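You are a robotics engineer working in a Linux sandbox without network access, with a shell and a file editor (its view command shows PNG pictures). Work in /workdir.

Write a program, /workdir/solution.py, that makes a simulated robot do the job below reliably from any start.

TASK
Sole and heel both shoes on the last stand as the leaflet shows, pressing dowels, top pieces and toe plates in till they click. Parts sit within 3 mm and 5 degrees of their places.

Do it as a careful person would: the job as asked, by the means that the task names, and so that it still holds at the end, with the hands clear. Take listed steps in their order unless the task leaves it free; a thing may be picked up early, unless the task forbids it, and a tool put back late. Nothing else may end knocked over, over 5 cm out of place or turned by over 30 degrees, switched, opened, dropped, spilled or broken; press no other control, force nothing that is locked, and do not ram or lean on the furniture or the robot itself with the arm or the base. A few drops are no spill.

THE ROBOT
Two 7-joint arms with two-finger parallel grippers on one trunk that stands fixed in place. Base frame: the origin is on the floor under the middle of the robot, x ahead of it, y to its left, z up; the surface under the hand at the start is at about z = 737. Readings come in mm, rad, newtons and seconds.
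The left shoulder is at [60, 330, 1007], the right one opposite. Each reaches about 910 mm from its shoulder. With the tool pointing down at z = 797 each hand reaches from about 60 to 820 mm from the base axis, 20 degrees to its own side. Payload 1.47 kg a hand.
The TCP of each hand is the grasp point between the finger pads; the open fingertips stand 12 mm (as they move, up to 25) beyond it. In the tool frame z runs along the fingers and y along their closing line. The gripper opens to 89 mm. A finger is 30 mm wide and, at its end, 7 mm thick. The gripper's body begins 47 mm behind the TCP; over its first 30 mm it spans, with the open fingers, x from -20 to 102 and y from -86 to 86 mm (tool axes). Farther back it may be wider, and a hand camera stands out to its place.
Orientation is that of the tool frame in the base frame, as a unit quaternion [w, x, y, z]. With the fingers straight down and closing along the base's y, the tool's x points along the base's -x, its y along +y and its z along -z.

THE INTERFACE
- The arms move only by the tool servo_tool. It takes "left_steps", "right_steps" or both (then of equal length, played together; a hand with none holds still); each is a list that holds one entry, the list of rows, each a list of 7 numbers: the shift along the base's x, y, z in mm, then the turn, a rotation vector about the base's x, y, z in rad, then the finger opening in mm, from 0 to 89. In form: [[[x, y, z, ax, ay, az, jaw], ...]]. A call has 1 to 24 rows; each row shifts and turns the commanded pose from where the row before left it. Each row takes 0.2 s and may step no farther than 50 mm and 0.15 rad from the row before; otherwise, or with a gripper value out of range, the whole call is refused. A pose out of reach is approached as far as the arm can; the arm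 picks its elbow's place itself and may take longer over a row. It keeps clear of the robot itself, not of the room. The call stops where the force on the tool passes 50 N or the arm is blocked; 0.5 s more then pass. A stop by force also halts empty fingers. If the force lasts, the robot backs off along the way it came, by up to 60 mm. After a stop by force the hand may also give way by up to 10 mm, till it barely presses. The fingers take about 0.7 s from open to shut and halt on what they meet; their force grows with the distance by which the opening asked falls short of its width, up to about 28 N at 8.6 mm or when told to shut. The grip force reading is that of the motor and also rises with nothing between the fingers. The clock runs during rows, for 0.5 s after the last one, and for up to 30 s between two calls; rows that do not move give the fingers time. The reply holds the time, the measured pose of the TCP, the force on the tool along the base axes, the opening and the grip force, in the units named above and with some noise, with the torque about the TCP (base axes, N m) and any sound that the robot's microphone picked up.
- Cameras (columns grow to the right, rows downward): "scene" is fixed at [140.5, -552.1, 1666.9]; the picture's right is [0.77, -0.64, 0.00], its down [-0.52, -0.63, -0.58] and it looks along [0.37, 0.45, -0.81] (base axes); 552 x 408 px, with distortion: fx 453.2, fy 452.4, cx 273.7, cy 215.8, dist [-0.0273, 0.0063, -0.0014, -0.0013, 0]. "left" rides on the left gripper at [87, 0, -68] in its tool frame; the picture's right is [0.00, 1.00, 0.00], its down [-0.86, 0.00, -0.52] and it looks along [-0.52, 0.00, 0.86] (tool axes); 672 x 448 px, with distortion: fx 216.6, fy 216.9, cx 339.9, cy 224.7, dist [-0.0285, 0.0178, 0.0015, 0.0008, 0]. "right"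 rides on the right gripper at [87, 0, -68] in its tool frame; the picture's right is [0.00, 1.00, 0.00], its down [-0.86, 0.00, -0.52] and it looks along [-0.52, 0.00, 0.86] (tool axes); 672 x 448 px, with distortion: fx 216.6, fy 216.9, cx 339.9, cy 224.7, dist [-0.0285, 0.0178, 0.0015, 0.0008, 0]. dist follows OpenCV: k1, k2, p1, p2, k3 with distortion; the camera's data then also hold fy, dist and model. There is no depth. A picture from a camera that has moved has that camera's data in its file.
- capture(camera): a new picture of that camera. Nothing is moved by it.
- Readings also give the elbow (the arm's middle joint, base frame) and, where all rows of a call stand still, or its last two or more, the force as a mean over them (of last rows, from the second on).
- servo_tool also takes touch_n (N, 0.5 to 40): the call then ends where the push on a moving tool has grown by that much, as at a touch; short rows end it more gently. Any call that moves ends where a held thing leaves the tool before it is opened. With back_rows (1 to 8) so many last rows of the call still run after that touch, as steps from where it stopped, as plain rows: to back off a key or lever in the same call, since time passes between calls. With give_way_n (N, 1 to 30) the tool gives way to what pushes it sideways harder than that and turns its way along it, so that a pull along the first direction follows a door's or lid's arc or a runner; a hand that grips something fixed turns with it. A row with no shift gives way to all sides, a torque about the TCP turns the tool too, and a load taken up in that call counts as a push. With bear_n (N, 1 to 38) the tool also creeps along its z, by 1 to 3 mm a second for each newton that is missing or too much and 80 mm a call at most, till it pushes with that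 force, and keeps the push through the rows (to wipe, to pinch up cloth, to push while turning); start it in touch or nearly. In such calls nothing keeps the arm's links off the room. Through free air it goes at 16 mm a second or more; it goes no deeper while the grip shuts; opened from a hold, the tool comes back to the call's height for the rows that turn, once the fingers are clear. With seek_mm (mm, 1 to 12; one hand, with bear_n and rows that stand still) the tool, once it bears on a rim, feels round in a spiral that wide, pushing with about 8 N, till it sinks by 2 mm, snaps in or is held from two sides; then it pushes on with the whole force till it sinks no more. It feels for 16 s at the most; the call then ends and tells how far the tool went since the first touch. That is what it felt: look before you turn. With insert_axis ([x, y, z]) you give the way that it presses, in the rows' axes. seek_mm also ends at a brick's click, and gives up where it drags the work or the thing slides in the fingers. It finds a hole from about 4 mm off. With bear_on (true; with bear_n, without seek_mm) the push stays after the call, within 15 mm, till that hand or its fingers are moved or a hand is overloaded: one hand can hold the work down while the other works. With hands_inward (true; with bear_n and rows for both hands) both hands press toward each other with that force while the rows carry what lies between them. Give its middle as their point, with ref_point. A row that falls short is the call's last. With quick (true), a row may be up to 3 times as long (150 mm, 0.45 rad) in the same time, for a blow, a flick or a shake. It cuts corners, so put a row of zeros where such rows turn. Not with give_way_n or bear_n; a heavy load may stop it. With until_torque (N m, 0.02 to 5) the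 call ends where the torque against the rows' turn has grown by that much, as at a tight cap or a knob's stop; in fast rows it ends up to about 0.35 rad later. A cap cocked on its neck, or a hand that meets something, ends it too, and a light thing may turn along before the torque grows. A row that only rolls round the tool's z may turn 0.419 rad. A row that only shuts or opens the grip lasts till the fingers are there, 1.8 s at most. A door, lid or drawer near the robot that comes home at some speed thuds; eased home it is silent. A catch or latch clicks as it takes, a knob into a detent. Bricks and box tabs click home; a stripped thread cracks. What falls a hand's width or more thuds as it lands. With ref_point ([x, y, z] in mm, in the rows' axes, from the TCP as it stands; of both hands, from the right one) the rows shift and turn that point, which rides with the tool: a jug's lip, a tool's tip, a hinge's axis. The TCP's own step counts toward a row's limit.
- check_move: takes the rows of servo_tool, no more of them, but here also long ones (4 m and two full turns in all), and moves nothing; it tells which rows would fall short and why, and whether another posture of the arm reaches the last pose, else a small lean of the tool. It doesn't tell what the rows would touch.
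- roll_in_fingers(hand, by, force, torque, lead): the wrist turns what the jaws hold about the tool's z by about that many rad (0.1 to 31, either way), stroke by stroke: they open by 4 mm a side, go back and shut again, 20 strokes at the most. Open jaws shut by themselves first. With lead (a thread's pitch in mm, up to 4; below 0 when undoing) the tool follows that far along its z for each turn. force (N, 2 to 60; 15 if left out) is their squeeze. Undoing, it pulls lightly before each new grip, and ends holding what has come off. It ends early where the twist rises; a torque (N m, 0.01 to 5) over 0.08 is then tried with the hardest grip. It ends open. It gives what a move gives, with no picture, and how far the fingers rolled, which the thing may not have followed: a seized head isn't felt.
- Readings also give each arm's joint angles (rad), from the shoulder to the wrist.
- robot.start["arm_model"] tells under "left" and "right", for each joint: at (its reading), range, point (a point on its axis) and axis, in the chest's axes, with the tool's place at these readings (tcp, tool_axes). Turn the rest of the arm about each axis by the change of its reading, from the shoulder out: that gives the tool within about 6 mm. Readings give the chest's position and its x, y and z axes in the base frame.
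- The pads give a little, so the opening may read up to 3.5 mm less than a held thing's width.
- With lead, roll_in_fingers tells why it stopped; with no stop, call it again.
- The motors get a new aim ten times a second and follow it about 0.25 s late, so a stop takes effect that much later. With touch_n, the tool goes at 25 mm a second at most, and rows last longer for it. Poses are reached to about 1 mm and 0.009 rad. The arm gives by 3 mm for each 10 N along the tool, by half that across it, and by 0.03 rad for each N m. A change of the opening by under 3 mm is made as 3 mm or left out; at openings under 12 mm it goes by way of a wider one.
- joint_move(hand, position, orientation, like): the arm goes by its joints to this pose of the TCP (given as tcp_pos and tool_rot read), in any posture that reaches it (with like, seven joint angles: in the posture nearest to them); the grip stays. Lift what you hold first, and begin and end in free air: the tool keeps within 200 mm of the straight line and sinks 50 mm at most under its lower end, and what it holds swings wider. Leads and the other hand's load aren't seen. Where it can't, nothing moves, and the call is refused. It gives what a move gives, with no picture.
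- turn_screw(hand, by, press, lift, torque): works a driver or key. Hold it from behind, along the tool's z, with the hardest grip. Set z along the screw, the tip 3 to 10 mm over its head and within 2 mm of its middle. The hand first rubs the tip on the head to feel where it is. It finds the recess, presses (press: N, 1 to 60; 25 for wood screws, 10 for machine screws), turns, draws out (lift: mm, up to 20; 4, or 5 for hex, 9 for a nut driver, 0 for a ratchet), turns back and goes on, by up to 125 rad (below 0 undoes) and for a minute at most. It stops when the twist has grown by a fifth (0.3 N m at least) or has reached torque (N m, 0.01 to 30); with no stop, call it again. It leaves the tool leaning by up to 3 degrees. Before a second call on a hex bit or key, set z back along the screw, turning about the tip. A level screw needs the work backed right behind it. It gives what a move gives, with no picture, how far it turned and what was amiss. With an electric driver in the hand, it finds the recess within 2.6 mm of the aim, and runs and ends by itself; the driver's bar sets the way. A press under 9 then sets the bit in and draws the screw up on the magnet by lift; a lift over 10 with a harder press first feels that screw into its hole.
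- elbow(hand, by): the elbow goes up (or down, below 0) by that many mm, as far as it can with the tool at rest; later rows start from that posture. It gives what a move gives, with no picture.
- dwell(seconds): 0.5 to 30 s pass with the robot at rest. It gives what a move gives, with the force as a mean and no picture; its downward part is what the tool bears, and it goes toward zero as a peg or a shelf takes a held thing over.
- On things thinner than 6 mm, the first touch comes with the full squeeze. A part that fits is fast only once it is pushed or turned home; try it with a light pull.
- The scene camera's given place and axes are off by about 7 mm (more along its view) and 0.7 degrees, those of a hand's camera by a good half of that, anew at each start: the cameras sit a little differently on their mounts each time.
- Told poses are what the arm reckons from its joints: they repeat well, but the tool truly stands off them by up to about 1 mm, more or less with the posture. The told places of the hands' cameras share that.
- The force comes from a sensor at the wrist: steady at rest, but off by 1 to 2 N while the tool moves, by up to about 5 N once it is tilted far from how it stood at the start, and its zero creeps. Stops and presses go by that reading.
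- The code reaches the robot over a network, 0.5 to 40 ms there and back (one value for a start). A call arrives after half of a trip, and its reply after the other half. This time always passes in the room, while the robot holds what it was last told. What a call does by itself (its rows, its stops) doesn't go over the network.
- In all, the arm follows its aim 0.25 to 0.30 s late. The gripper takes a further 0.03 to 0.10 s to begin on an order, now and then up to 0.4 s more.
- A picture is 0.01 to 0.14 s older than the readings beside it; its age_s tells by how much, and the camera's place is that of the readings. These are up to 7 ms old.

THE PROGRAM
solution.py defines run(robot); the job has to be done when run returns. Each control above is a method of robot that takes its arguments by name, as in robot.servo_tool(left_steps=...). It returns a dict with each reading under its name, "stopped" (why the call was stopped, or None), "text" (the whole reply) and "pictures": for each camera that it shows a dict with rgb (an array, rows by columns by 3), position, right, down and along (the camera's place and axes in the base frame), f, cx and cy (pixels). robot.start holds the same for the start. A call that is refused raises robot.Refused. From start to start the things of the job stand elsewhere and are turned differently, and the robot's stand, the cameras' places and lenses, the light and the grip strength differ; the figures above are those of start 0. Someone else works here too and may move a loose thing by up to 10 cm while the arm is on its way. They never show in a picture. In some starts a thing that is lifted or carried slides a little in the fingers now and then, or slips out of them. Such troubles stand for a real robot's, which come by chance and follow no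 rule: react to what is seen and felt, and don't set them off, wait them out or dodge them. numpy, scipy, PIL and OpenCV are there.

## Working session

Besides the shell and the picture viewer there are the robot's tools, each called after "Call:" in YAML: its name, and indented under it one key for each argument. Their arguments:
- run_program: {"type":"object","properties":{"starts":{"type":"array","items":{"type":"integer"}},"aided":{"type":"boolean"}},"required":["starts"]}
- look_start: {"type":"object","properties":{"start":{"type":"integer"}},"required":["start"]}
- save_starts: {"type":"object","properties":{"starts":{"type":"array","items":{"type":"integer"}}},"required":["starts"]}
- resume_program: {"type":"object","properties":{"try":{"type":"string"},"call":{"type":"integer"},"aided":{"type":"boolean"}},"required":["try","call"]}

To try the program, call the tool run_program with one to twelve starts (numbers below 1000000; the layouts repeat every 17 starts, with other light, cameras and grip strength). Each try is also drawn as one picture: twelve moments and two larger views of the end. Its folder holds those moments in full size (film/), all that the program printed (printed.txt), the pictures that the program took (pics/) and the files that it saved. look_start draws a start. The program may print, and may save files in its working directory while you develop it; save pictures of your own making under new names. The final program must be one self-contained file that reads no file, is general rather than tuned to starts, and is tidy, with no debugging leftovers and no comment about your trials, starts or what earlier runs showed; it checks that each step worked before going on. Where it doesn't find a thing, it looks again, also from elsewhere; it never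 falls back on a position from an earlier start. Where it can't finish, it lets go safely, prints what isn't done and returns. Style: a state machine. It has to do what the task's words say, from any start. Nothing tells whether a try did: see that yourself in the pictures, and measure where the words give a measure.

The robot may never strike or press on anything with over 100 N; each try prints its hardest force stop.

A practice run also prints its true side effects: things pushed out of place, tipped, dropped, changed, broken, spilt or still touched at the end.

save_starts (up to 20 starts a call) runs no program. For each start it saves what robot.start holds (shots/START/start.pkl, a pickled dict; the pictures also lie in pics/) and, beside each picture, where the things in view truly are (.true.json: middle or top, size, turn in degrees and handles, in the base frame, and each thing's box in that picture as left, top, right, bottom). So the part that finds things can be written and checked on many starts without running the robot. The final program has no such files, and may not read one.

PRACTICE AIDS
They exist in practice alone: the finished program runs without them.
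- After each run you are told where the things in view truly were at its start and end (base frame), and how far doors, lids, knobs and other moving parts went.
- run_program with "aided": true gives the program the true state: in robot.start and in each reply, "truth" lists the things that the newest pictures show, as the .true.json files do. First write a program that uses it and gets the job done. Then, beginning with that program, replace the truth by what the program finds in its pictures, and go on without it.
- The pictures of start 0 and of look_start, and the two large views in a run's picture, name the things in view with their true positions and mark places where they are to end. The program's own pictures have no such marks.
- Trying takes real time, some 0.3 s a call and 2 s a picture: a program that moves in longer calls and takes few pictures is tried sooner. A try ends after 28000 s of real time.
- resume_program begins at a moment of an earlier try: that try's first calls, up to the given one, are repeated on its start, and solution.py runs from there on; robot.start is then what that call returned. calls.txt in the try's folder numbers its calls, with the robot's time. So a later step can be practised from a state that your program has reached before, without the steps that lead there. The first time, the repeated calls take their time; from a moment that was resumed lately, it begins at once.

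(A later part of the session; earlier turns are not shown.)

View /workdir/v/a.png

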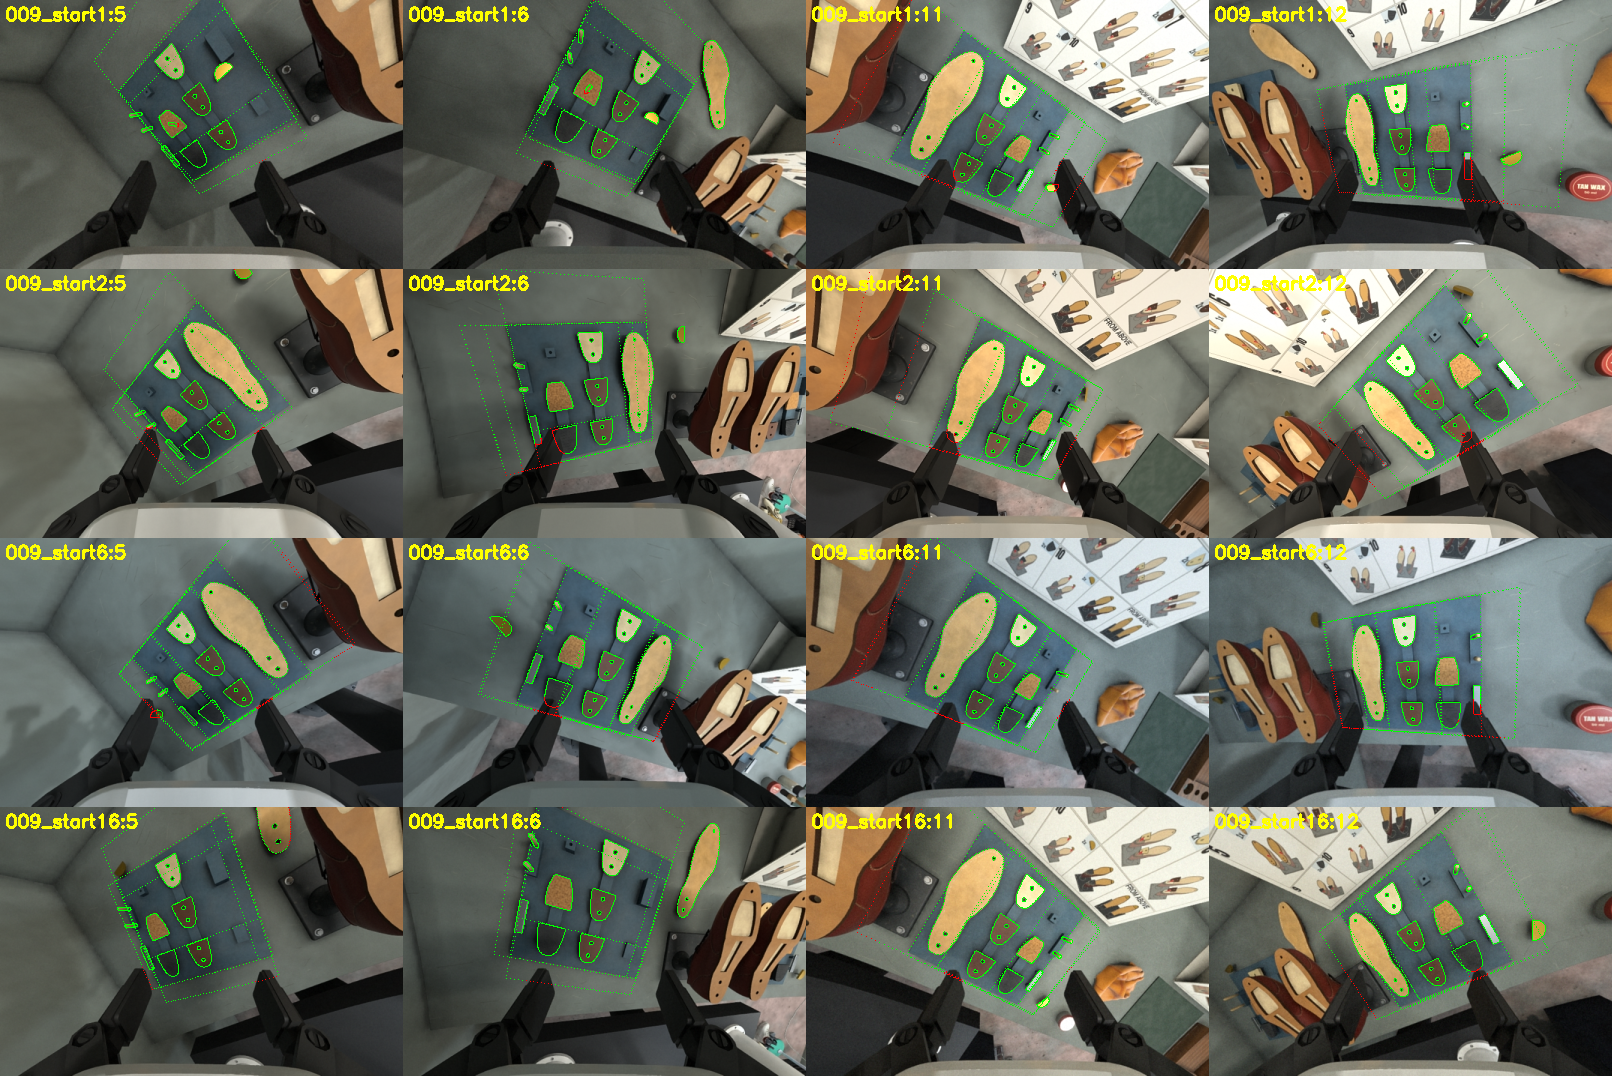

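```bash
cd /workdir && ls && wc -l src/* && cat src/a_geometry.py src/b_shapes.py
```

```text
ba.py
build.py
c1.py
crop.py
dbg.py
ex1.py
ex2.py
ex3.py
geo.py
lib0.py
m0.py
m1.py
m1b.py
m2.py
m3.py
mont.py
off.py
parts.pkl
pics
runs
shoe11.pkl
shoe6.pkl
shots
show.py
solution.py
src
start0
t1.py
t2.py
t3.py
t4.py
t5.py
t6.py
t7.py
tr.py
v
x1.py
z.py
  114 src/a_geometry.py
  224 src/b_shapes.py
  289 src/c_vision.py
  150 src/d_arm.py
  186 src/e_bench.py
  298 src/f_job.py
 1261 total
"""Sole and heel the two shoes on the last stand, step by step as the leaflet shows.

Each hand first calibrates its camera on the shoes and surveys its half of the bench.  A state
machine then takes every part through find, grasp, carry, insert, press and verify.  Parts are
found by fitting their outlines to colour edges in the hand cameras' pictures.
Lengths are in mm, angles in degrees, poses are 4 x 4 matrices in the base frame.
"""
import functools
import itertools
from collections import namedtuple

import cv2
import numpy as np
from scipy.interpolate import PchipInterpolator
from scipy.spatial.transform import Rotation

# ---------------------------------------------------------------- poses

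UP = np.array([0.0, 0.0, 1.0])
inverse = np.linalg.inv


def norm(v):
    return np.linalg.norm(v, axis=-1)


def unit(v):
    return v / (norm(v)[..., None] + 1e-12)


def turn_matrix(vector):
    return cv2.Rodrigues(np.radians(np.asarray(vector, float)))[0]


def turn_vector(matrix):
    return np.degrees(Rotation.from_matrix(matrix[:3, :3]).as_rotvec())


def pose_of(rotation, position):
    pose = np.eye(4)
    pose[:3, :3], pose[:3, 3] = rotation, position
    return pose


def frame(x=0.0, y=0.0, z=0.0, yaw=0.0, pitch=0.0, roll=0.0):
    rotation = turn_matrix([0, 0, yaw]) @ turn_matrix([0, pitch, 0]) @ turn_matrix([roll, 0, 0])
    return pose_of(rotation, [x, y, z])


def apply(pose, points):
    return np.asarray(points, float) @ pose[:3, :3].T + pose[:3, 3]


def shifted(pose, shift):
    return pose_of(pose[:3, :3], pose[:3, 3] + shift)


def turned(pose, vector, about):
    rotation = turn_matrix(vector)
    return pose_of(rotation, about - rotation @ about) @ pose


def blend(a, b, share):
    rotation = turn_matrix(share * turn_vector(b @ inverse(a))) @ a[:3, :3]
    return pose_of(rotation, a[:3, 3] + share * (b[:3, 3] - a[:3, 3]))


def angle_between(a, b):
    return np.degrees(np.arccos(np.clip(unit(a) @ unit(b), -1, 1)))


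def swing(a, b):
    """The shortest turn that takes direction a to direction b."""
    return unit(np.cross(a, b)) * angle_between(a, b)


def yaw_of(pose):
    return np.degrees(np.arctan2(pose[1, 0], pose[0, 0]))


def tilt_of(pose):
    return angle_between(pose[:3, 2], UP)


def grid(*axes):
    return np.array(list(itertools.product(*axes)), float)


def box(pose, a, b):
    """The box between two corners, given in the axes of a pose: its own pose and half sizes."""
    a, b = np.array(a, float), np.array(b, float)
    return pose_of(pose[:3, :3], apply(pose, (a + b) / 2)), abs(b - a) / 2


class Obstacles:
    """Boxes that the hand keeps clear of and that the camera can't see through."""

    def __init__(self, boxes):
        poses, halves = map(np.array, zip(*boxes))
        self.turns, self.middles, self.halves = poses[:, :3, :3], poses[:, None, :3, 3], halves[:, None]

    def distance(self, points):
        out = abs((points - self.middles) @ self.turns) - self.halves
        return (norm(np.maximum(out, 0)) + np.minimum(out.max(-1), 0)).min(0)

    def hide(self, eye, points):
        """Which of the points are hidden from the eye."""
        start = (eye - self.middles) @ self.turns
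        way = (points - eye) @ self.turns + 1e-9
        middle, half = -start / way, np.maximum(self.halves - 2, 0.1) / abs(way)
        enters, leaves = (middle - half).max(-1), (middle + half).min(-1)
        return ((enters < leaves) & (enters < 1) & (leaves > 0)).any(0)


# ---------------------------------------------------------------- the things of the job
# A shoe's axes: origin in its rear heel hole, x to the toe, z up.  Outlines are those of the
# right-hand shoe, as rows of (x, least y, greatest y); the left-hand shoe is its mirror image.

SOLE_OUTLINE = [
    (-20.6, -3, 3), (-20, -6.6, 6.6), (-19, -9.2, 9.4), (-17, -12.1, 12.2), (-14, -14.7, 14.8),
    (-10, -17, 17.1), (-5, -19.2, 19.3), (0, -20.8, 21), (10, -23.2, 23.5), (20, -24.6, 25.4),
    (30, -25.4, 26.8), (40, -25.4, 27.6), (50, -24.8, 28), (60, -24, 28.1), (70, -23.6, 28.6),
    (80, -24.4, 29.9), (90, -26.5, 31.9), (100, -29.8, 34.7), (110, -33.3, 37.1),
    (120, -36.3, 38.6), (130, -38.1, 39), (140, -38.9, 38.6), (150, -39.1, 37.5),
    (160, -38.8, 36.2), (170, -37.6, 33.9), (180, -35.7, 30.7), (190, -33.1, 26.8),
    (200, -29.9, 22.2), (210, -25.8, 16.5), (216, -22.5, 12.1), (220, -19.3, 8.3),
    (222, -16.7, 5.5), (223.5, -13.7, 1.7), (224.4, -8.5, -3)]
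CORK_OUTLINE = [
    (130.9, -22.5, 22.8), (132, -24.2, 24.7), (133, -25.1, 25.5), (135, -25.7, 26.2),
    (140, -26.2, 26), (147, -26.4, 25.4), (154, -26.4, 24.4), (161, -26, 23.2), (168, -25.2, 21.4),
    (175, -23.9, 19.3), (182, -22, 16.5), (188, -20.3, 14.1), (191, -19, 12.5), (192, -18.1, 11.6),
    (193, -16, 9.5)]
HEEL_OUTLINE = [(x, -y, y) for x, y in [
    (-18.1, 1.5), (-17.5, 5), (-16, 9), (-14, 12.1), (-11, 15.2), (-7, 17.8), (-2, 19.8), (4, 21.6),
    (12, 23.3), (20, 24.6), (28, 25.7), (36, 26.5), (43, 27), (45, 26.5), (46, 25)]]
PLATE_OUTLINE = [(x, -y, y) for x, y in [
    (-9.3, 19.7), (-7, 19.7), (-3, 19.4), (-1, 19), (1, 18.3), (3, 17.1), (5, 15.6), (7, 13.4),
    (8.5, 11.2), (10, 8.1), (11, 4.8), (11.4, 1.5)]]
DOWEL_HOLES = (0.0, 30.0)
TOE_HOLE = (209.0, -4.1)
WAIST = (51.0, 125.0)                     # the shoe rises between these two x
RISE = 15.0
SLOPE = np.degrees(np.arctan2(RISE, WAIST[1] - WAIST[0]))
SHOE_SPACING = 120.0
SHOE_HEIGHT = 124.5                       # heel seat over the bench
MAT_HEIGHT, RAIL_HEIGHT = 6.0, 18.0
MIRROR = {"right": 1, "left": -1}

# Colours are (warmth, greenness, brightness) against the bench's: see tone_of.
Colour = namedtuple("Colour", "middle spread")
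# A grip: the point between the pads, the closing line's yaw and the face's pitch there, the
# width, how far the fingertips reach below that point, and how unwelcome the grip is.
Grip = namedtuple("Grip", "at yaw pitch width bite cost")


def rise(x):
    return np.interp(x, WAIST, (0.0, RISE))


def outline(rows, mirror=1, shift=0.0):
    """The smooth, counter-clockwise loop through rows of (x, least y, greatest y)."""
    rows = np.array(rows, float)
    x = np.interp(np.arange(0, len(rows) - 0.9, 1 / 3), np.arange(len(rows)), rows[:, 0])
    y = PchipInterpolator(rows[:, 0], rows[:, 1:])(x)
    loop = np.r_[np.c_[x, y[:, 0]], np.c_[x, y[:, 1]][::-1]]
    return (loop * [1, mirror] + [0, shift])[::mirror]


def rectangle(x0, x1, y0, y1):
    return np.array([[x0, y0], [x1, y0], [x1, y1], [x0, y1]], float)


def circle(x, y, radius, count=24):
    angle = np.linspace(0, 2 * np.pi, count, endpoint=False)
    return np.c_[x + radius * np.cos(angle), y + radius * np.sin(angle)]


def along_loop(loop, step, least, carried=None):
    """Evenly spaced points of a loop (or of values carried along it) and its outward normals."""
    sides = np.roll(loop, -1, 0) - loop
    lengths = norm(sides) + 1e-9
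    ends = np.cumsum(lengths)
    count = int(max(least, ends[-1] / step))
    at = (np.arange(count) + 0.5) * ends[-1] / count
    i = np.searchsorted(ends, at)
    share = ((at - ends[i]) / lengths[i] + 1)[:, None]
    values = loop if carried is None else carried
    points = values[i] + share * (np.roll(values, -1, 0)[i] - values[i])
    return points, unit(np.c_[sides[i, 1], -sides[i, 0]])


def grown(loop, by):
    points, normals = along_loop(loop, 1.0, 12)
    return points + by * normals


def sole_boxes(pose, depths, waist=31):
    """Boxes round a sole, or round a shoe, that reach these depths under heel, waist, ball and toe."""
    slope = pose @ frame(WAIST[0], pitch=-SLOPE)
    return [box(pose, (-21, -28, 0), (WAIST[0], 28, -depths[0])),
            box(slope, (0, -waist, 0), (40, waist, -depths[1])),
            box(slope, (40, -39, 0), (76, 39, -depths[1])),
            box(pose, (WAIST[1], -39, RISE), (175, 39, RISE - depths[2])),
            box(pose, (175, -35, RISE), (224, 35, RISE - depths[3]))]


class Shape:
    """What is known of a thing's form and colour, in its own axes.

    twins are the turns that leave it as it is.
    """

    def __init__(self, name, cloud, colour, grips, twins):
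        self.name, self.cloud, self.colour, self.grips = name, cloud, colour, grips
        self.twins = twins or [np.eye(4)]
        self.low, self.high = cloud.min(0), cloud.max(0)
        self.middle = (self.low + self.high) / 2
        self.radius = norm(cloud - self.middle).max()

    def centre(self, pose):
        return apply(pose, self.middle)

    def boxes(self, pose):
        return [box(pose, self.low, self.high)]

    def twin_near(self, pose, other):
        return max((pose @ twin for twin in self.twins), key=lambda p: np.sum(p[:3, :3] * other[:3, :3]))


class Sheet(Shape):
    """A flat or bent sheet, known by the edges of its upper face."""

    def __init__(self, name, loops, holes, thick, colour, grips=(), twins=None, bent=False, step=2.0):
        self.loops, self.holes, self.thick, self.bent = loops, holes, thick, bent
        height = rise if bent else np.zeros_like
        samples = [along_loop(loop, step, 10) for loop in loops + [h[::-1] for h in holes]]
        flat, normal = (np.concatenate(s) for s in zip(*samples))

        def lifted(xy):
            return np.c_[xy, height(xy[:, 0])]

        self.rim = lifted(flat)
        self.ahead = lifted(flat + 0.2 * np.c_[-normal[:, 1], normal[:, 0]])
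        self.inner = lifted(flat - 2.5 * normal)
        super().__init__(name, np.r_[self.rim, self.rim - thick * UP], colour, grips, twins)

    def boxes(self, pose):
        return sole_boxes(pose, [self.thick] * 4) if self.bent else super().boxes(pose)

    def contour(self, view, pose):
        """The points that show as edges, their outward normals in the picture, and weights."""
        rim, ahead, inner, foot = view.project(
            apply(pose, [self.rim, self.ahead, self.inner, self.rim - self.thick * UP]))
        normal = unit(ahead - rim)[:, ::-1] * [1, -1]
        normal *= np.sign(((rim - inner) * normal).sum(1))[:, None]
        wall = ((foot - rim) * normal).sum(1)
        return self.rim, normal, np.where((wall > 0.3) & (wall < 2.2), 0.3, 1.0)


class Solid(Shape):
    """A small convex body, known by its silhouette; rests are the pitches it can lie at."""

    def __init__(self, name, layers, colour, grips, rests, twins=None, peg=0.0):
        self.corners = np.concatenate([np.c_[loop, np.full(len(loop), z)] for loop, z in layers])
        self.rests, self.thick = rests, np.ptp(self.corners[:, 2])
        self.inner = 0.5 * (self.corners + self.corners.mean(0))
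        foot = self.corners[:, 2].min() - peg
        super().__init__(name, np.r_[[foot * UP], self.corners], colour, grips, twins)
        self.middle = (self.corners.min(0) + self.corners.max(0)) / 2

    def contour(self, view, pose):
        seen = view.project(apply(pose, self.corners))
        hull = cv2.convexHull(seen.astype(np.float32), returnPoints=False)[:, 0]
        points, normal = along_loop(seen[hull], np.inf, 64, self.corners[hull])
        return points, normal, np.ones(len(points))


def stand_shape():
    loops, holes = [], []
    for mirror in MIRROR.values():
        y = -mirror * SHOE_SPACING / 2
        loops.append(grown(outline(SOLE_OUTLINE, mirror, y), -0.15))
        holes += [circle(x, y, 4.05) for x in DOWEL_HOLES]
        holes += [circle(TOE_HOLE[0], y + mirror * TOE_HOLE[1], 2.8),
                  rectangle(53.1, 120.9, y - 8.25, y + 8.25),
                  grown(outline(CORK_OUTLINE, mirror, y), 0.65)]
    return Sheet("shoes", loops, holes, 4.0, Colour((0.78, -0.03, 0.1), (0.2, 0.12, 0.8)),
                 bent=True, step=4.0)


def sole_shape(mirror):
    holes = HEEL_HOLES + [circle(TOE_HOLE[0], mirror * TOE_HOLE[1], 2.9)]
    grips = [Grip((68, mirror * 2.7, rise(68)), 90, -SLOPE, 54.5, 4.3, 0),
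             Grip((138, 0, RISE), 90, 0, 77.8, 4.3, 30)]
    return Sheet("sole", [grown(outline(SOLE_OUTLINE, mirror), 0.1)], holes, 5.0,
                 Colour((0.63, 0.08, 0.4), (0.15, 0.1, 0.7)), grips, bent=True, step=3.0)


def cork_shape(mirror):
    grips = [Grip((162, mirror * -3.0, 0), 0, 0, 62.2, 2.6, 0),
             Grip((147, mirror * -0.5, 0), 90, 0, 52.0, 3.0, 25)]
    return Sheet("cork filler", [outline(CORK_OUTLINE, mirror)], [], 4.0,
                 Colour((0.78, 0.07, 0.15), (0.16, 0.1, 0.7)), grips)


HEEL_HOLES = [circle(x, 0, 4.2) for x in DOWEL_HOLES]
HEEL_GRIPS = [Grip((14, 0, 0), 0, 0, 64.0, 5.0, 0), Grip((36, 0, 0), 90, 0, 53.5, 5.5, 35)]
STAND = stand_shape()
SOLES = {side: sole_shape(mirror) for side, mirror in MIRROR.items()}
CORKS = {side: cork_shape(mirror) for side, mirror in MIRROR.items()}
SHANK = Sheet("shank", [rectangle(-33.0, 33.0, -7.0, 7.0)], [], 3.5,
              Colour((-0.04, -0.07, 0.2), (0.14, 0.09, 1.2)), [Grip((0, 0, 0), 90, 0, 14.5, 2.3, 0)],
              [frame(), frame(yaw=180)])
DARK_LIFT = Sheet("dark lift", [outline(HEEL_OUTLINE)], HEEL_HOLES, 6.0,
                  Colour((0.55, -0.2, -0.4), (0.24, 0.11, 0.7)), HEEL_GRIPS)
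PALE_LIFT = Sheet("pale lift", [outline(HEEL_OUTLINE)], HEEL_HOLES, 6.0,
                  Colour((0.36, 0.09, 0.6), (0.15, 0.1, 0.7)), HEEL_GRIPS)
TOP_PIECE = Sheet("top piece", [outline(HEEL_OUTLINE)], [], 9.0,
                  Colour((-0.03, -0.08, -0.55), (0.13, 0.08, 0.7)), HEEL_GRIPS)
DOWEL = Solid("dowel", [(circle(0, 0, r), z) for r, z in ((2.6, 20), (4, 18.5), (4, -18.5), (2.6, -20))],
              Colour((0.52, 0.06, 0.1), (0.22, 0.13, 0.9)),
              [Grip((0, 0, 20), 90, 0, 8.0, 16.0, 0), Grip((4, 0, 12), 90, 90, 8.0, 7.2, 20)], (0, 90),
              [frame(yaw=yaw, roll=roll) for yaw in range(0, 360, 30) for roll in (0, 180)])
TOE_PLATE = Solid("toe plate", [(outline(PLATE_OUTLINE), z) for z in (0, -4)],
                  Colour((1.2, 0.62, 0.1), (0.6, 0.36, 1.5)),
                  [Grip((-5, 0, 0), 90, 0, 39.5, 6.0, 5), Grip((1, 0, 0), 0, 0, 20.7, 6.0, 0)],
                  (0, 49, -53), peg=12.0)
MAT = Sheet("mat", [rectangle(-160, 160, -155, 155)], [], MAT_HEIGHT,
            Colour((-0.42, 0.04, -0.3), (0.17, 0.12, 0.8)), step=8.0)
# The rests and holders on the right-hand mat: x from, x to, y from, y to, height.
MAT_FITTINGS = [(-110, -50, 96, 120, 12), (35, 115, 96, 120, 27), (-124, 136, -3.5, 20.5, 12),
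                (-124, 40, -91.5, -67.5, 12), (-84, -76, -150, -134, 12), (-40, -32, -150, -134, 12),
                (21, 92, -149, -131, 18), (91, 109, -89, -71, 16)]
LEAFLET = Sheet("leaflet", [rectangle(0, 315, -210, 210)], [], 0.0,
                Colour((0.03, -0.09, 0.85), (0.15, 0.1, 0.4)), step=10.0)
LEAFLET_LEAN = -60.0
```

```bash
cd /workdir && cat src/c_vision.py
```

```text
# ---------------------------------------------------------------- seeing

Sighting = namedtuple("Sighting", "pose quality seen")


def tone_of(rgb):
    log = np.log(np.maximum(rgb, 0) + 6.0)
    red, green, blue = log[..., 0], log[..., 1], log[..., 2]
    return np.stack([red - blue, 2 * green - red - blue, (red + green + blue) / 3], -1)


def bench_tone(rgb):
    """The tone of the grey-green bench and walls, which fill most of a wide view."""
    tone = tone_of(cv2.blur(rgb, (3, 3))[:380:3, ::3].astype(np.float32)).reshape(-1, 3)
    level = np.median(tone[:, 2])
    grey = (abs(tone[:, 0]) < 0.3) & (tone[:, 1] > 0) & (abs(tone[:, 2] - level) < 0.6)
    return np.median(tone[grey] if grey.any() else tone, 0)


def likeness(tone, colour):
    off = (tone - np.float32(colour.middle)) / np.float32(colour.spread)
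    return 1 / (1 + (off * off).sum(-1) ** 2)


def sample(image, uv, method=cv2.INTER_LINEAR):
    uv = np.clip(uv, -50, 2000).astype(np.float32)
    if uv.ndim == 2:
        return cv2.remap(image, uv[None], None, method)[0]
    return cv2.remap(image, uv, None, method)


def tip_reach(opening):
    """How far the fingertips stand beyond the TCP; the fingers swing on 55 mm links."""
    return np.sqrt(55.0 ** 2 - (opening / 2 - 8.94) ** 2) - 29.7


def finger_blocks(opening):
    """Point sets, in the tool's axes, whose hulls cover the gripper in its own camera."""
    half, tip = opening / 2, tip_reach(opening)
    blocks = [grid((-38, 38), (-55, 55), (-78, -90))]
    for side in (-1, 1):
        pad = np.r_[grid((-15, 15), (half, half + 7.5), (tip,)),
                    grid((-15, 15), (half, half + 11), (tip - 18, tip - 40))]
        links = np.r_[grid((-17, 17), (half + 2, half + 16), (tip - 39,)),
                      grid((-17, 17), (half + 40,), (tip - 58,)),
                      grid((-17, 17), (10, 60), (-80,))]
        blocks += [pad * [1, side, 1], links * [1, side, 1]]
    return blocks


class View:
    """A picture from a hand camera; fix is the camera's true pose in its told one."""

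    def __init__(self, picture, fix, grey, tool, opening, obstacles=None):
        self.rgb = np.ascontiguousarray(picture["rgb"], np.float32)
        self.tone = tone_of(cv2.GaussianBlur(self.rgb, (0, 0), 0.7)) - grey
        axes = np.column_stack([picture[k] for k in ("right", "down", "along")])
        self.told = pose_of(Rotation.from_matrix(axes).as_matrix(), picture["position"])
        self.pose = self.told @ fix
        self.focal = np.array([picture["f"], picture.get("fy", picture["f"])])
        self.middle = np.array([picture["cx"], picture["cy"]])
        self.lens = np.array(picture.get("dist", np.zeros(5)), float)
        self.tool, self.obstacles = tool, obstacles
        self.clear = np.ones(self.rgb.shape[:2], np.float32)
        self.hide([apply(tool, block) for block in finger_blocks(opening)])

    def project(self, points):
        local = (points - self.pose[:3, 3]) @ self.pose[:3, :3]
        depth = np.maximum(local[..., 2], 1.0)
        x, y = local[..., 0] / depth, local[..., 1] / depth
        r = np.minimum(x * x + y * y, 5.0)
        k1, k2, p1, p2, k3 = self.lens
        gain = 1 + r * (k1 + r * (k2 + r * k3)) + 2 * np.clip(p1 * y + p2 * x, -0.02, 0.02)
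        return np.stack([x * gain + p2 * r, y * gain + p1 * r], -1) * self.focal + self.middle

    def ray(self, uv):
        plain = (np.array(uv, float) - self.middle) / self.focal
        plain = cv2.undistortPoints(plain.reshape(1, 1, 2), np.eye(3), self.lens).ravel()
        return unit(self.pose[:3, :3] @ np.r_[plain, 1])

    def shows(self, points):
        """Which of the points are in the picture and hidden by nothing."""
        shown = sample(self.clear, self.project(points)) > 0.9
        return shown & ~self.obstacles.hide(self.pose[:3, 3], points) if self.obstacles else shown

    def scale(self, point):
        """Pixels to the mm at a point."""
        return self.focal[0] / max((point - self.pose[:3, 3]) @ self.pose[:3, 2], 40.0)

    def hide(self, blocks):
        """Mark as unseen whatever lies behind the hulls of these point sets."""
        for points in blocks:
            points = points[(points - self.pose[:3, 3]) @ self.pose[:3, 2] > 8]
            if len(points) > 2:
                hull = cv2.convexHull(self.project(points).round().astype(np.int32))
                cv2.fillConvexPoly(self.clear, hull, 0)
                cv2.polylines(self.clear, [hull], True, 0, 2)
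        return self


def find_edges(view, shape, pose, reach):
    """Look along the contour's normals, reach pixels each way, for the edge of the shape.

    Gives the contour's points, where they were found, their normals, their weights (nought where
    no edge shows) and which of them are in sight.
    """
    points, normal, weight = shape.contour(view, pose)
    at = view.project(apply(pose, points))
    steps = np.arange(-reach - 2, reach + 2.01, 0.5)
    lines = at[:, None] + steps[:, None] * normal[:, None]
    aside = normal[:, None, ::-1] * [0.8, -0.8]
    rgb = sum(sample(view.rgb, lines + k * aside, cv2.INTER_CUBIC) for k in (-1, 0, 1)) / 3
    inner = view.project(apply(pose, shape.inner))
    tones = sample(view.tone, inner)
    own = (likeness(tones, shape.colour) > 0.3) & (sample(view.clear, inner) > 0.9)
    colour = shape.colour
    if isinstance(shape, Sheet) and own.sum() > 8:
        colour = Colour(np.median(tones[own], 0), np.array(colour.spread) * [1, 1, 0.8])
    like = likeness(sample(view.tone, lines), colour)
    slope = norm(rgb[:, 4:] - rgb[:, :-4])
    before, peak, after = slope[:, 1:-3], slope[:, 2:-2], slope[:, 3:-1]
    score = like[:, :-8] * (1 - 0.6 * like[:, 8:]) * peak / (peak + 20)
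    score *= (peak >= before) & (peak >= after) & (peak > 7)
    steps = steps[4:-4]
    best = np.arange(len(at)), np.argmax(score * np.exp(-0.7 * (steps / reach) ** 2), 1)
    bend = np.maximum(2 * peak[best] - before[best] - after[best], 1e-3)
    offset = steps[best[1]] + np.clip(0.25 * (after[best] - before[best]) / bend, -0.3, 0.3)
    found = at + offset[:, None] * normal
    in_sight = view.shows(apply(pose, points)) & (sample(view.clear, at + 2 * normal) > 0.9)
    weight = weight * np.clip((score[best] - 0.04) / 0.12, 0, 1) * (sample(view.clear, found) > 0.9)
    return points, found, normal, weight * in_sight, in_sight


def edge_slopes(view, points, normal):
    """How fast points move along their normals in the picture as they move in space."""
    at = view.project(points)
    moved = view.project(points + 0.1 * np.eye(3)[:, None])
    return at, 10 * ((moved - at) * normal).sum(2).T


def fit(shape, views, guess, slack, reach=3.0, axes=np.eye(3)):
    """Fit a shape's pose to the edges in the views, starting up to reach mm off.

    slack tells how far the pose may be from the guess: three shifts and three turns, along the
    columns of axes.  The last view is taken as exact; the others may each be a little off.
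    """
    size = 7 + 3 * (len(views) - 1)
    stiffness = 1 / np.r_[slack, 0.25, [0.4] * (size - 7)] ** 2
    state, pose, start = np.zeros(size), guess, shape.centre(guess)
    for share in (1.0, 0.7, 0.45, 0.25, 0.0, 0.0):
        rows, misses, weights, widths, sights = [], [], [], [], []
        for i, view in enumerate(reversed(views)):
            own = slice(4 + 3 * i, 7 + 3 * i)
            placed = shifted(pose, state[own]) if i else pose
            pixels = np.clip(np.round(share * reach * view.scale(start)), 2, 24)
            points, found, normal, weight, in_sight = find_edges(view, shape, placed, pixels)
            points = apply(placed, points)
            at, slopes = edge_slopes(view, points, normal)
            row = np.zeros((len(points), size))
            row[:, :3] = slopes @ axes
            row[:, 3:6] = np.radians(np.cross(points - shape.centre(placed), slopes)) @ axes
            row[:, 6] = 1
            if i:
                row[:, own] = slopes
            rows.append(row)
            misses.append(((found - at) * normal).sum(1) - state[6])
            weights.append(weight)
            widths.append(np.full(len(points), 0.3 * pixels))
            sights.append(in_sight)
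        rows, misses, weights, widths, sights = map(
            np.concatenate, (rows, misses, weights, widths, sights))
        step = np.zeros(size)
        for _ in range(4):
            trust = weights / (1 + ((misses - rows @ step) / widths) ** 2) / np.maximum(widths, 0.8) ** 2
            step = np.linalg.solve(rows.T @ (rows * trust[:, None]) + np.diag(stiffness),
                                   rows.T @ (trust * misses) - stiffness * state)
        state += step
        pose = shifted(turned(pose, axes @ step[3:6], shape.centre(pose)), axes @ step[:3])
    hits = np.minimum(weights / 0.3, 1) / (1 + ((misses - rows @ step) / 0.9) ** 4)
    return Sighting(pose, hits.sum() / (sights.sum() + 3), sights.mean())


def sheet_guesses(shape, view, plane, radius, yaws, count):
    """The best places for a sheet's upper face in a plane, within radius of its origin."""
    cell = max(1.0, shape.radius / 40, radius / 130)
    half = int(shape.radius / cell) + 5
    span = int(radius / cell) + half
    y, x = np.mgrid[-span:span + 1, -span:span + 1] * cell
    uv = view.project(apply(plane, np.dstack([x, y, 0 * x])))
    field = sample((likeness(view.tone, shape.colour) - 0.5) * view.clear, uv)
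    scores = []
    for yaw in yaws:
        spin = turn_matrix([0, 0, yaw])[:2, :2]
        mask = np.zeros((2 * half + 1,) * 2, np.uint8)
        for loops, value in ((shape.loops, 1), (shape.holes, 0)):
            for loop in loops:
                corners = ((loop - shape.middle[:2]) @ spin.T / cell + half) * 16
                cv2.fillPoly(mask, [corners.round().astype(np.int32)], value, shift=4)
        ring = cv2.dilate(mask, np.ones((7, 7), np.uint8)) - mask
        band = mask - cv2.erode(mask, None, iterations=int(20 / cell))
        template = np.float32(band / band.sum() - ring / ring.sum())
        scores.append(cv2.matchTemplate(field, template, cv2.TM_CCORR))
    which, score = np.argmax(scores, 0), np.max(scores, 0)
    guesses = []
    while len(guesses) < count and score.max() > 0.12:
        row, column = np.unravel_index(np.argmax(score), score.shape)
        x, y = (np.array([column, row]) - span + half) * cell
        middle = frame(*-shape.middle - shape.thick / 2 * UP)
        guesses.append(plane @ frame(x, y, 0, yaws[which[row, column]]) @ middle)
        cv2.circle(score, (int(column), int(row)), int((10 + shape.radius / 8) / cell), 0, -1)
    return guesses


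def patches(shape, view):
    """The direction and the area in pixels of each patch of the shape's colour."""
    mask = np.uint8((likeness(view.tone, shape.colour) > 0.4) & (view.clear > 0))
    _, _, stats, middles = cv2.connectedComponentsWithStats(mask)
    return [(view.ray(middle), area)
            for area, middle in zip(stats[1:, cv2.CC_STAT_AREA], middles[1:]) if area >= 10]


def solid_spots(shape, views):
    """The points at which patches of the shape's colour and size meet, seen in two views."""
    eyes = np.array([view.pose[:3, 3] for view in views])
    spots = []
    for pair in itertools.product(*(patches(shape, view) for view in views)):
        rays, areas = map(np.array, zip(*pair))
        lengths = np.linalg.lstsq(rays.T * [1, -1], eyes[1] - eyes[0], rcond=None)[0]
        ends = eyes + lengths[:, None] * rays
        sizes = [area / view.scale(ends[0]) ** 2 for area, view in zip(areas, views)]
        if lengths.min() > 50 and norm(ends[0] - ends[1]) < 6 and 25 < min(sizes) and max(sizes) < 1500:
            spots.append(ends.mean(0))
    return spots


def cover(shape, views, pose):
    """How well a solid at this pose covers a patch of its colour, and no more."""
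    score = 0.0
    for view in views:
        points, normal, _ = shape.contour(view, pose)
        at = view.project(apply(pose, points))
        inside, outside = likeness(sample(view.tone, np.stack([at - 1.5 * normal, at + 2 * normal])),
                                   shape.colour)
        shown = view.shows(apply(pose, points))
        score += ((inside - outside) * shown).sum() / (shown.sum() + 3)
    return score / len(views)


def solid_guesses(shape, views, spot, count):
    """The likeliest poses of a solid that lies or stands round a spot."""
    guesses = [frame(*spot, yaw, pitch) @ frame(*-shape.middle)
               for pitch in shape.rests for yaw in range(0, 360, 15) if pitch or shape is not DOWEL]
    if shape is DOWEL:
        guesses += [frame(*spot - sunk * UP) for sunk in (0, 5, 10)]
    return sorted(guesses, key=lambda pose: -cover(shape, views, pose))[:count]


def calibrate(edges, fix, stand, touch):
    """The camera's fix and the stand's pose that agree best with all the views of the stand.

    edges are the views, each with the stand's edges as found in it; touch is the heel seat's
    height as felt, or None.
    """

    def unpack(x):
        return fix @ pose_of(turn_matrix(x[3:6]), x[:3]), stand @ frame(*x[6:10])

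    def misses(x):
        new_fix, new_stand = unpack(x)
        parts = []
        for (view, (points, found, normal, weight, _)), error in zip(edges, x[10:].reshape(-1, 6)):
            view.pose = view.told @ new_fix @ pose_of(turn_matrix(error[3:]), error[:3])
            parts.append(((view.project(apply(new_stand, points)) - found) * normal).sum(1) * weight)
        beliefs = np.r_[new_fix[:3, 3] / 7, turn_vector(new_fix) / 0.5,
                        (x[10:].reshape(-1, 6) / [0.3, 0.3, 0.3, 0.1, 0.1, 0.1]).ravel(),
                        0.0 if touch is None else (new_stand[2, 3] - touch) / 0.15]
        return np.concatenate(parts), beliefs

    x = np.zeros(10 + 6 * len(edges))
    for _ in range(5):
        seen, beliefs = misses(x)
        now = np.r_[seen, beliefs]
        slopes = np.stack([np.concatenate(misses(x + 0.01 * e)) - now for e in np.eye(len(x))], 1) * 100
        width = max(0.5, 2 * np.median(abs(seen[seen != 0])))
        trust = np.r_[2 / (1 + (seen / width) ** 2), np.ones(len(beliefs))]
        x -= np.linalg.solve(slopes.T @ (slopes * trust[:, None]), slopes.T @ (trust * now))
    return unpack(x)
```

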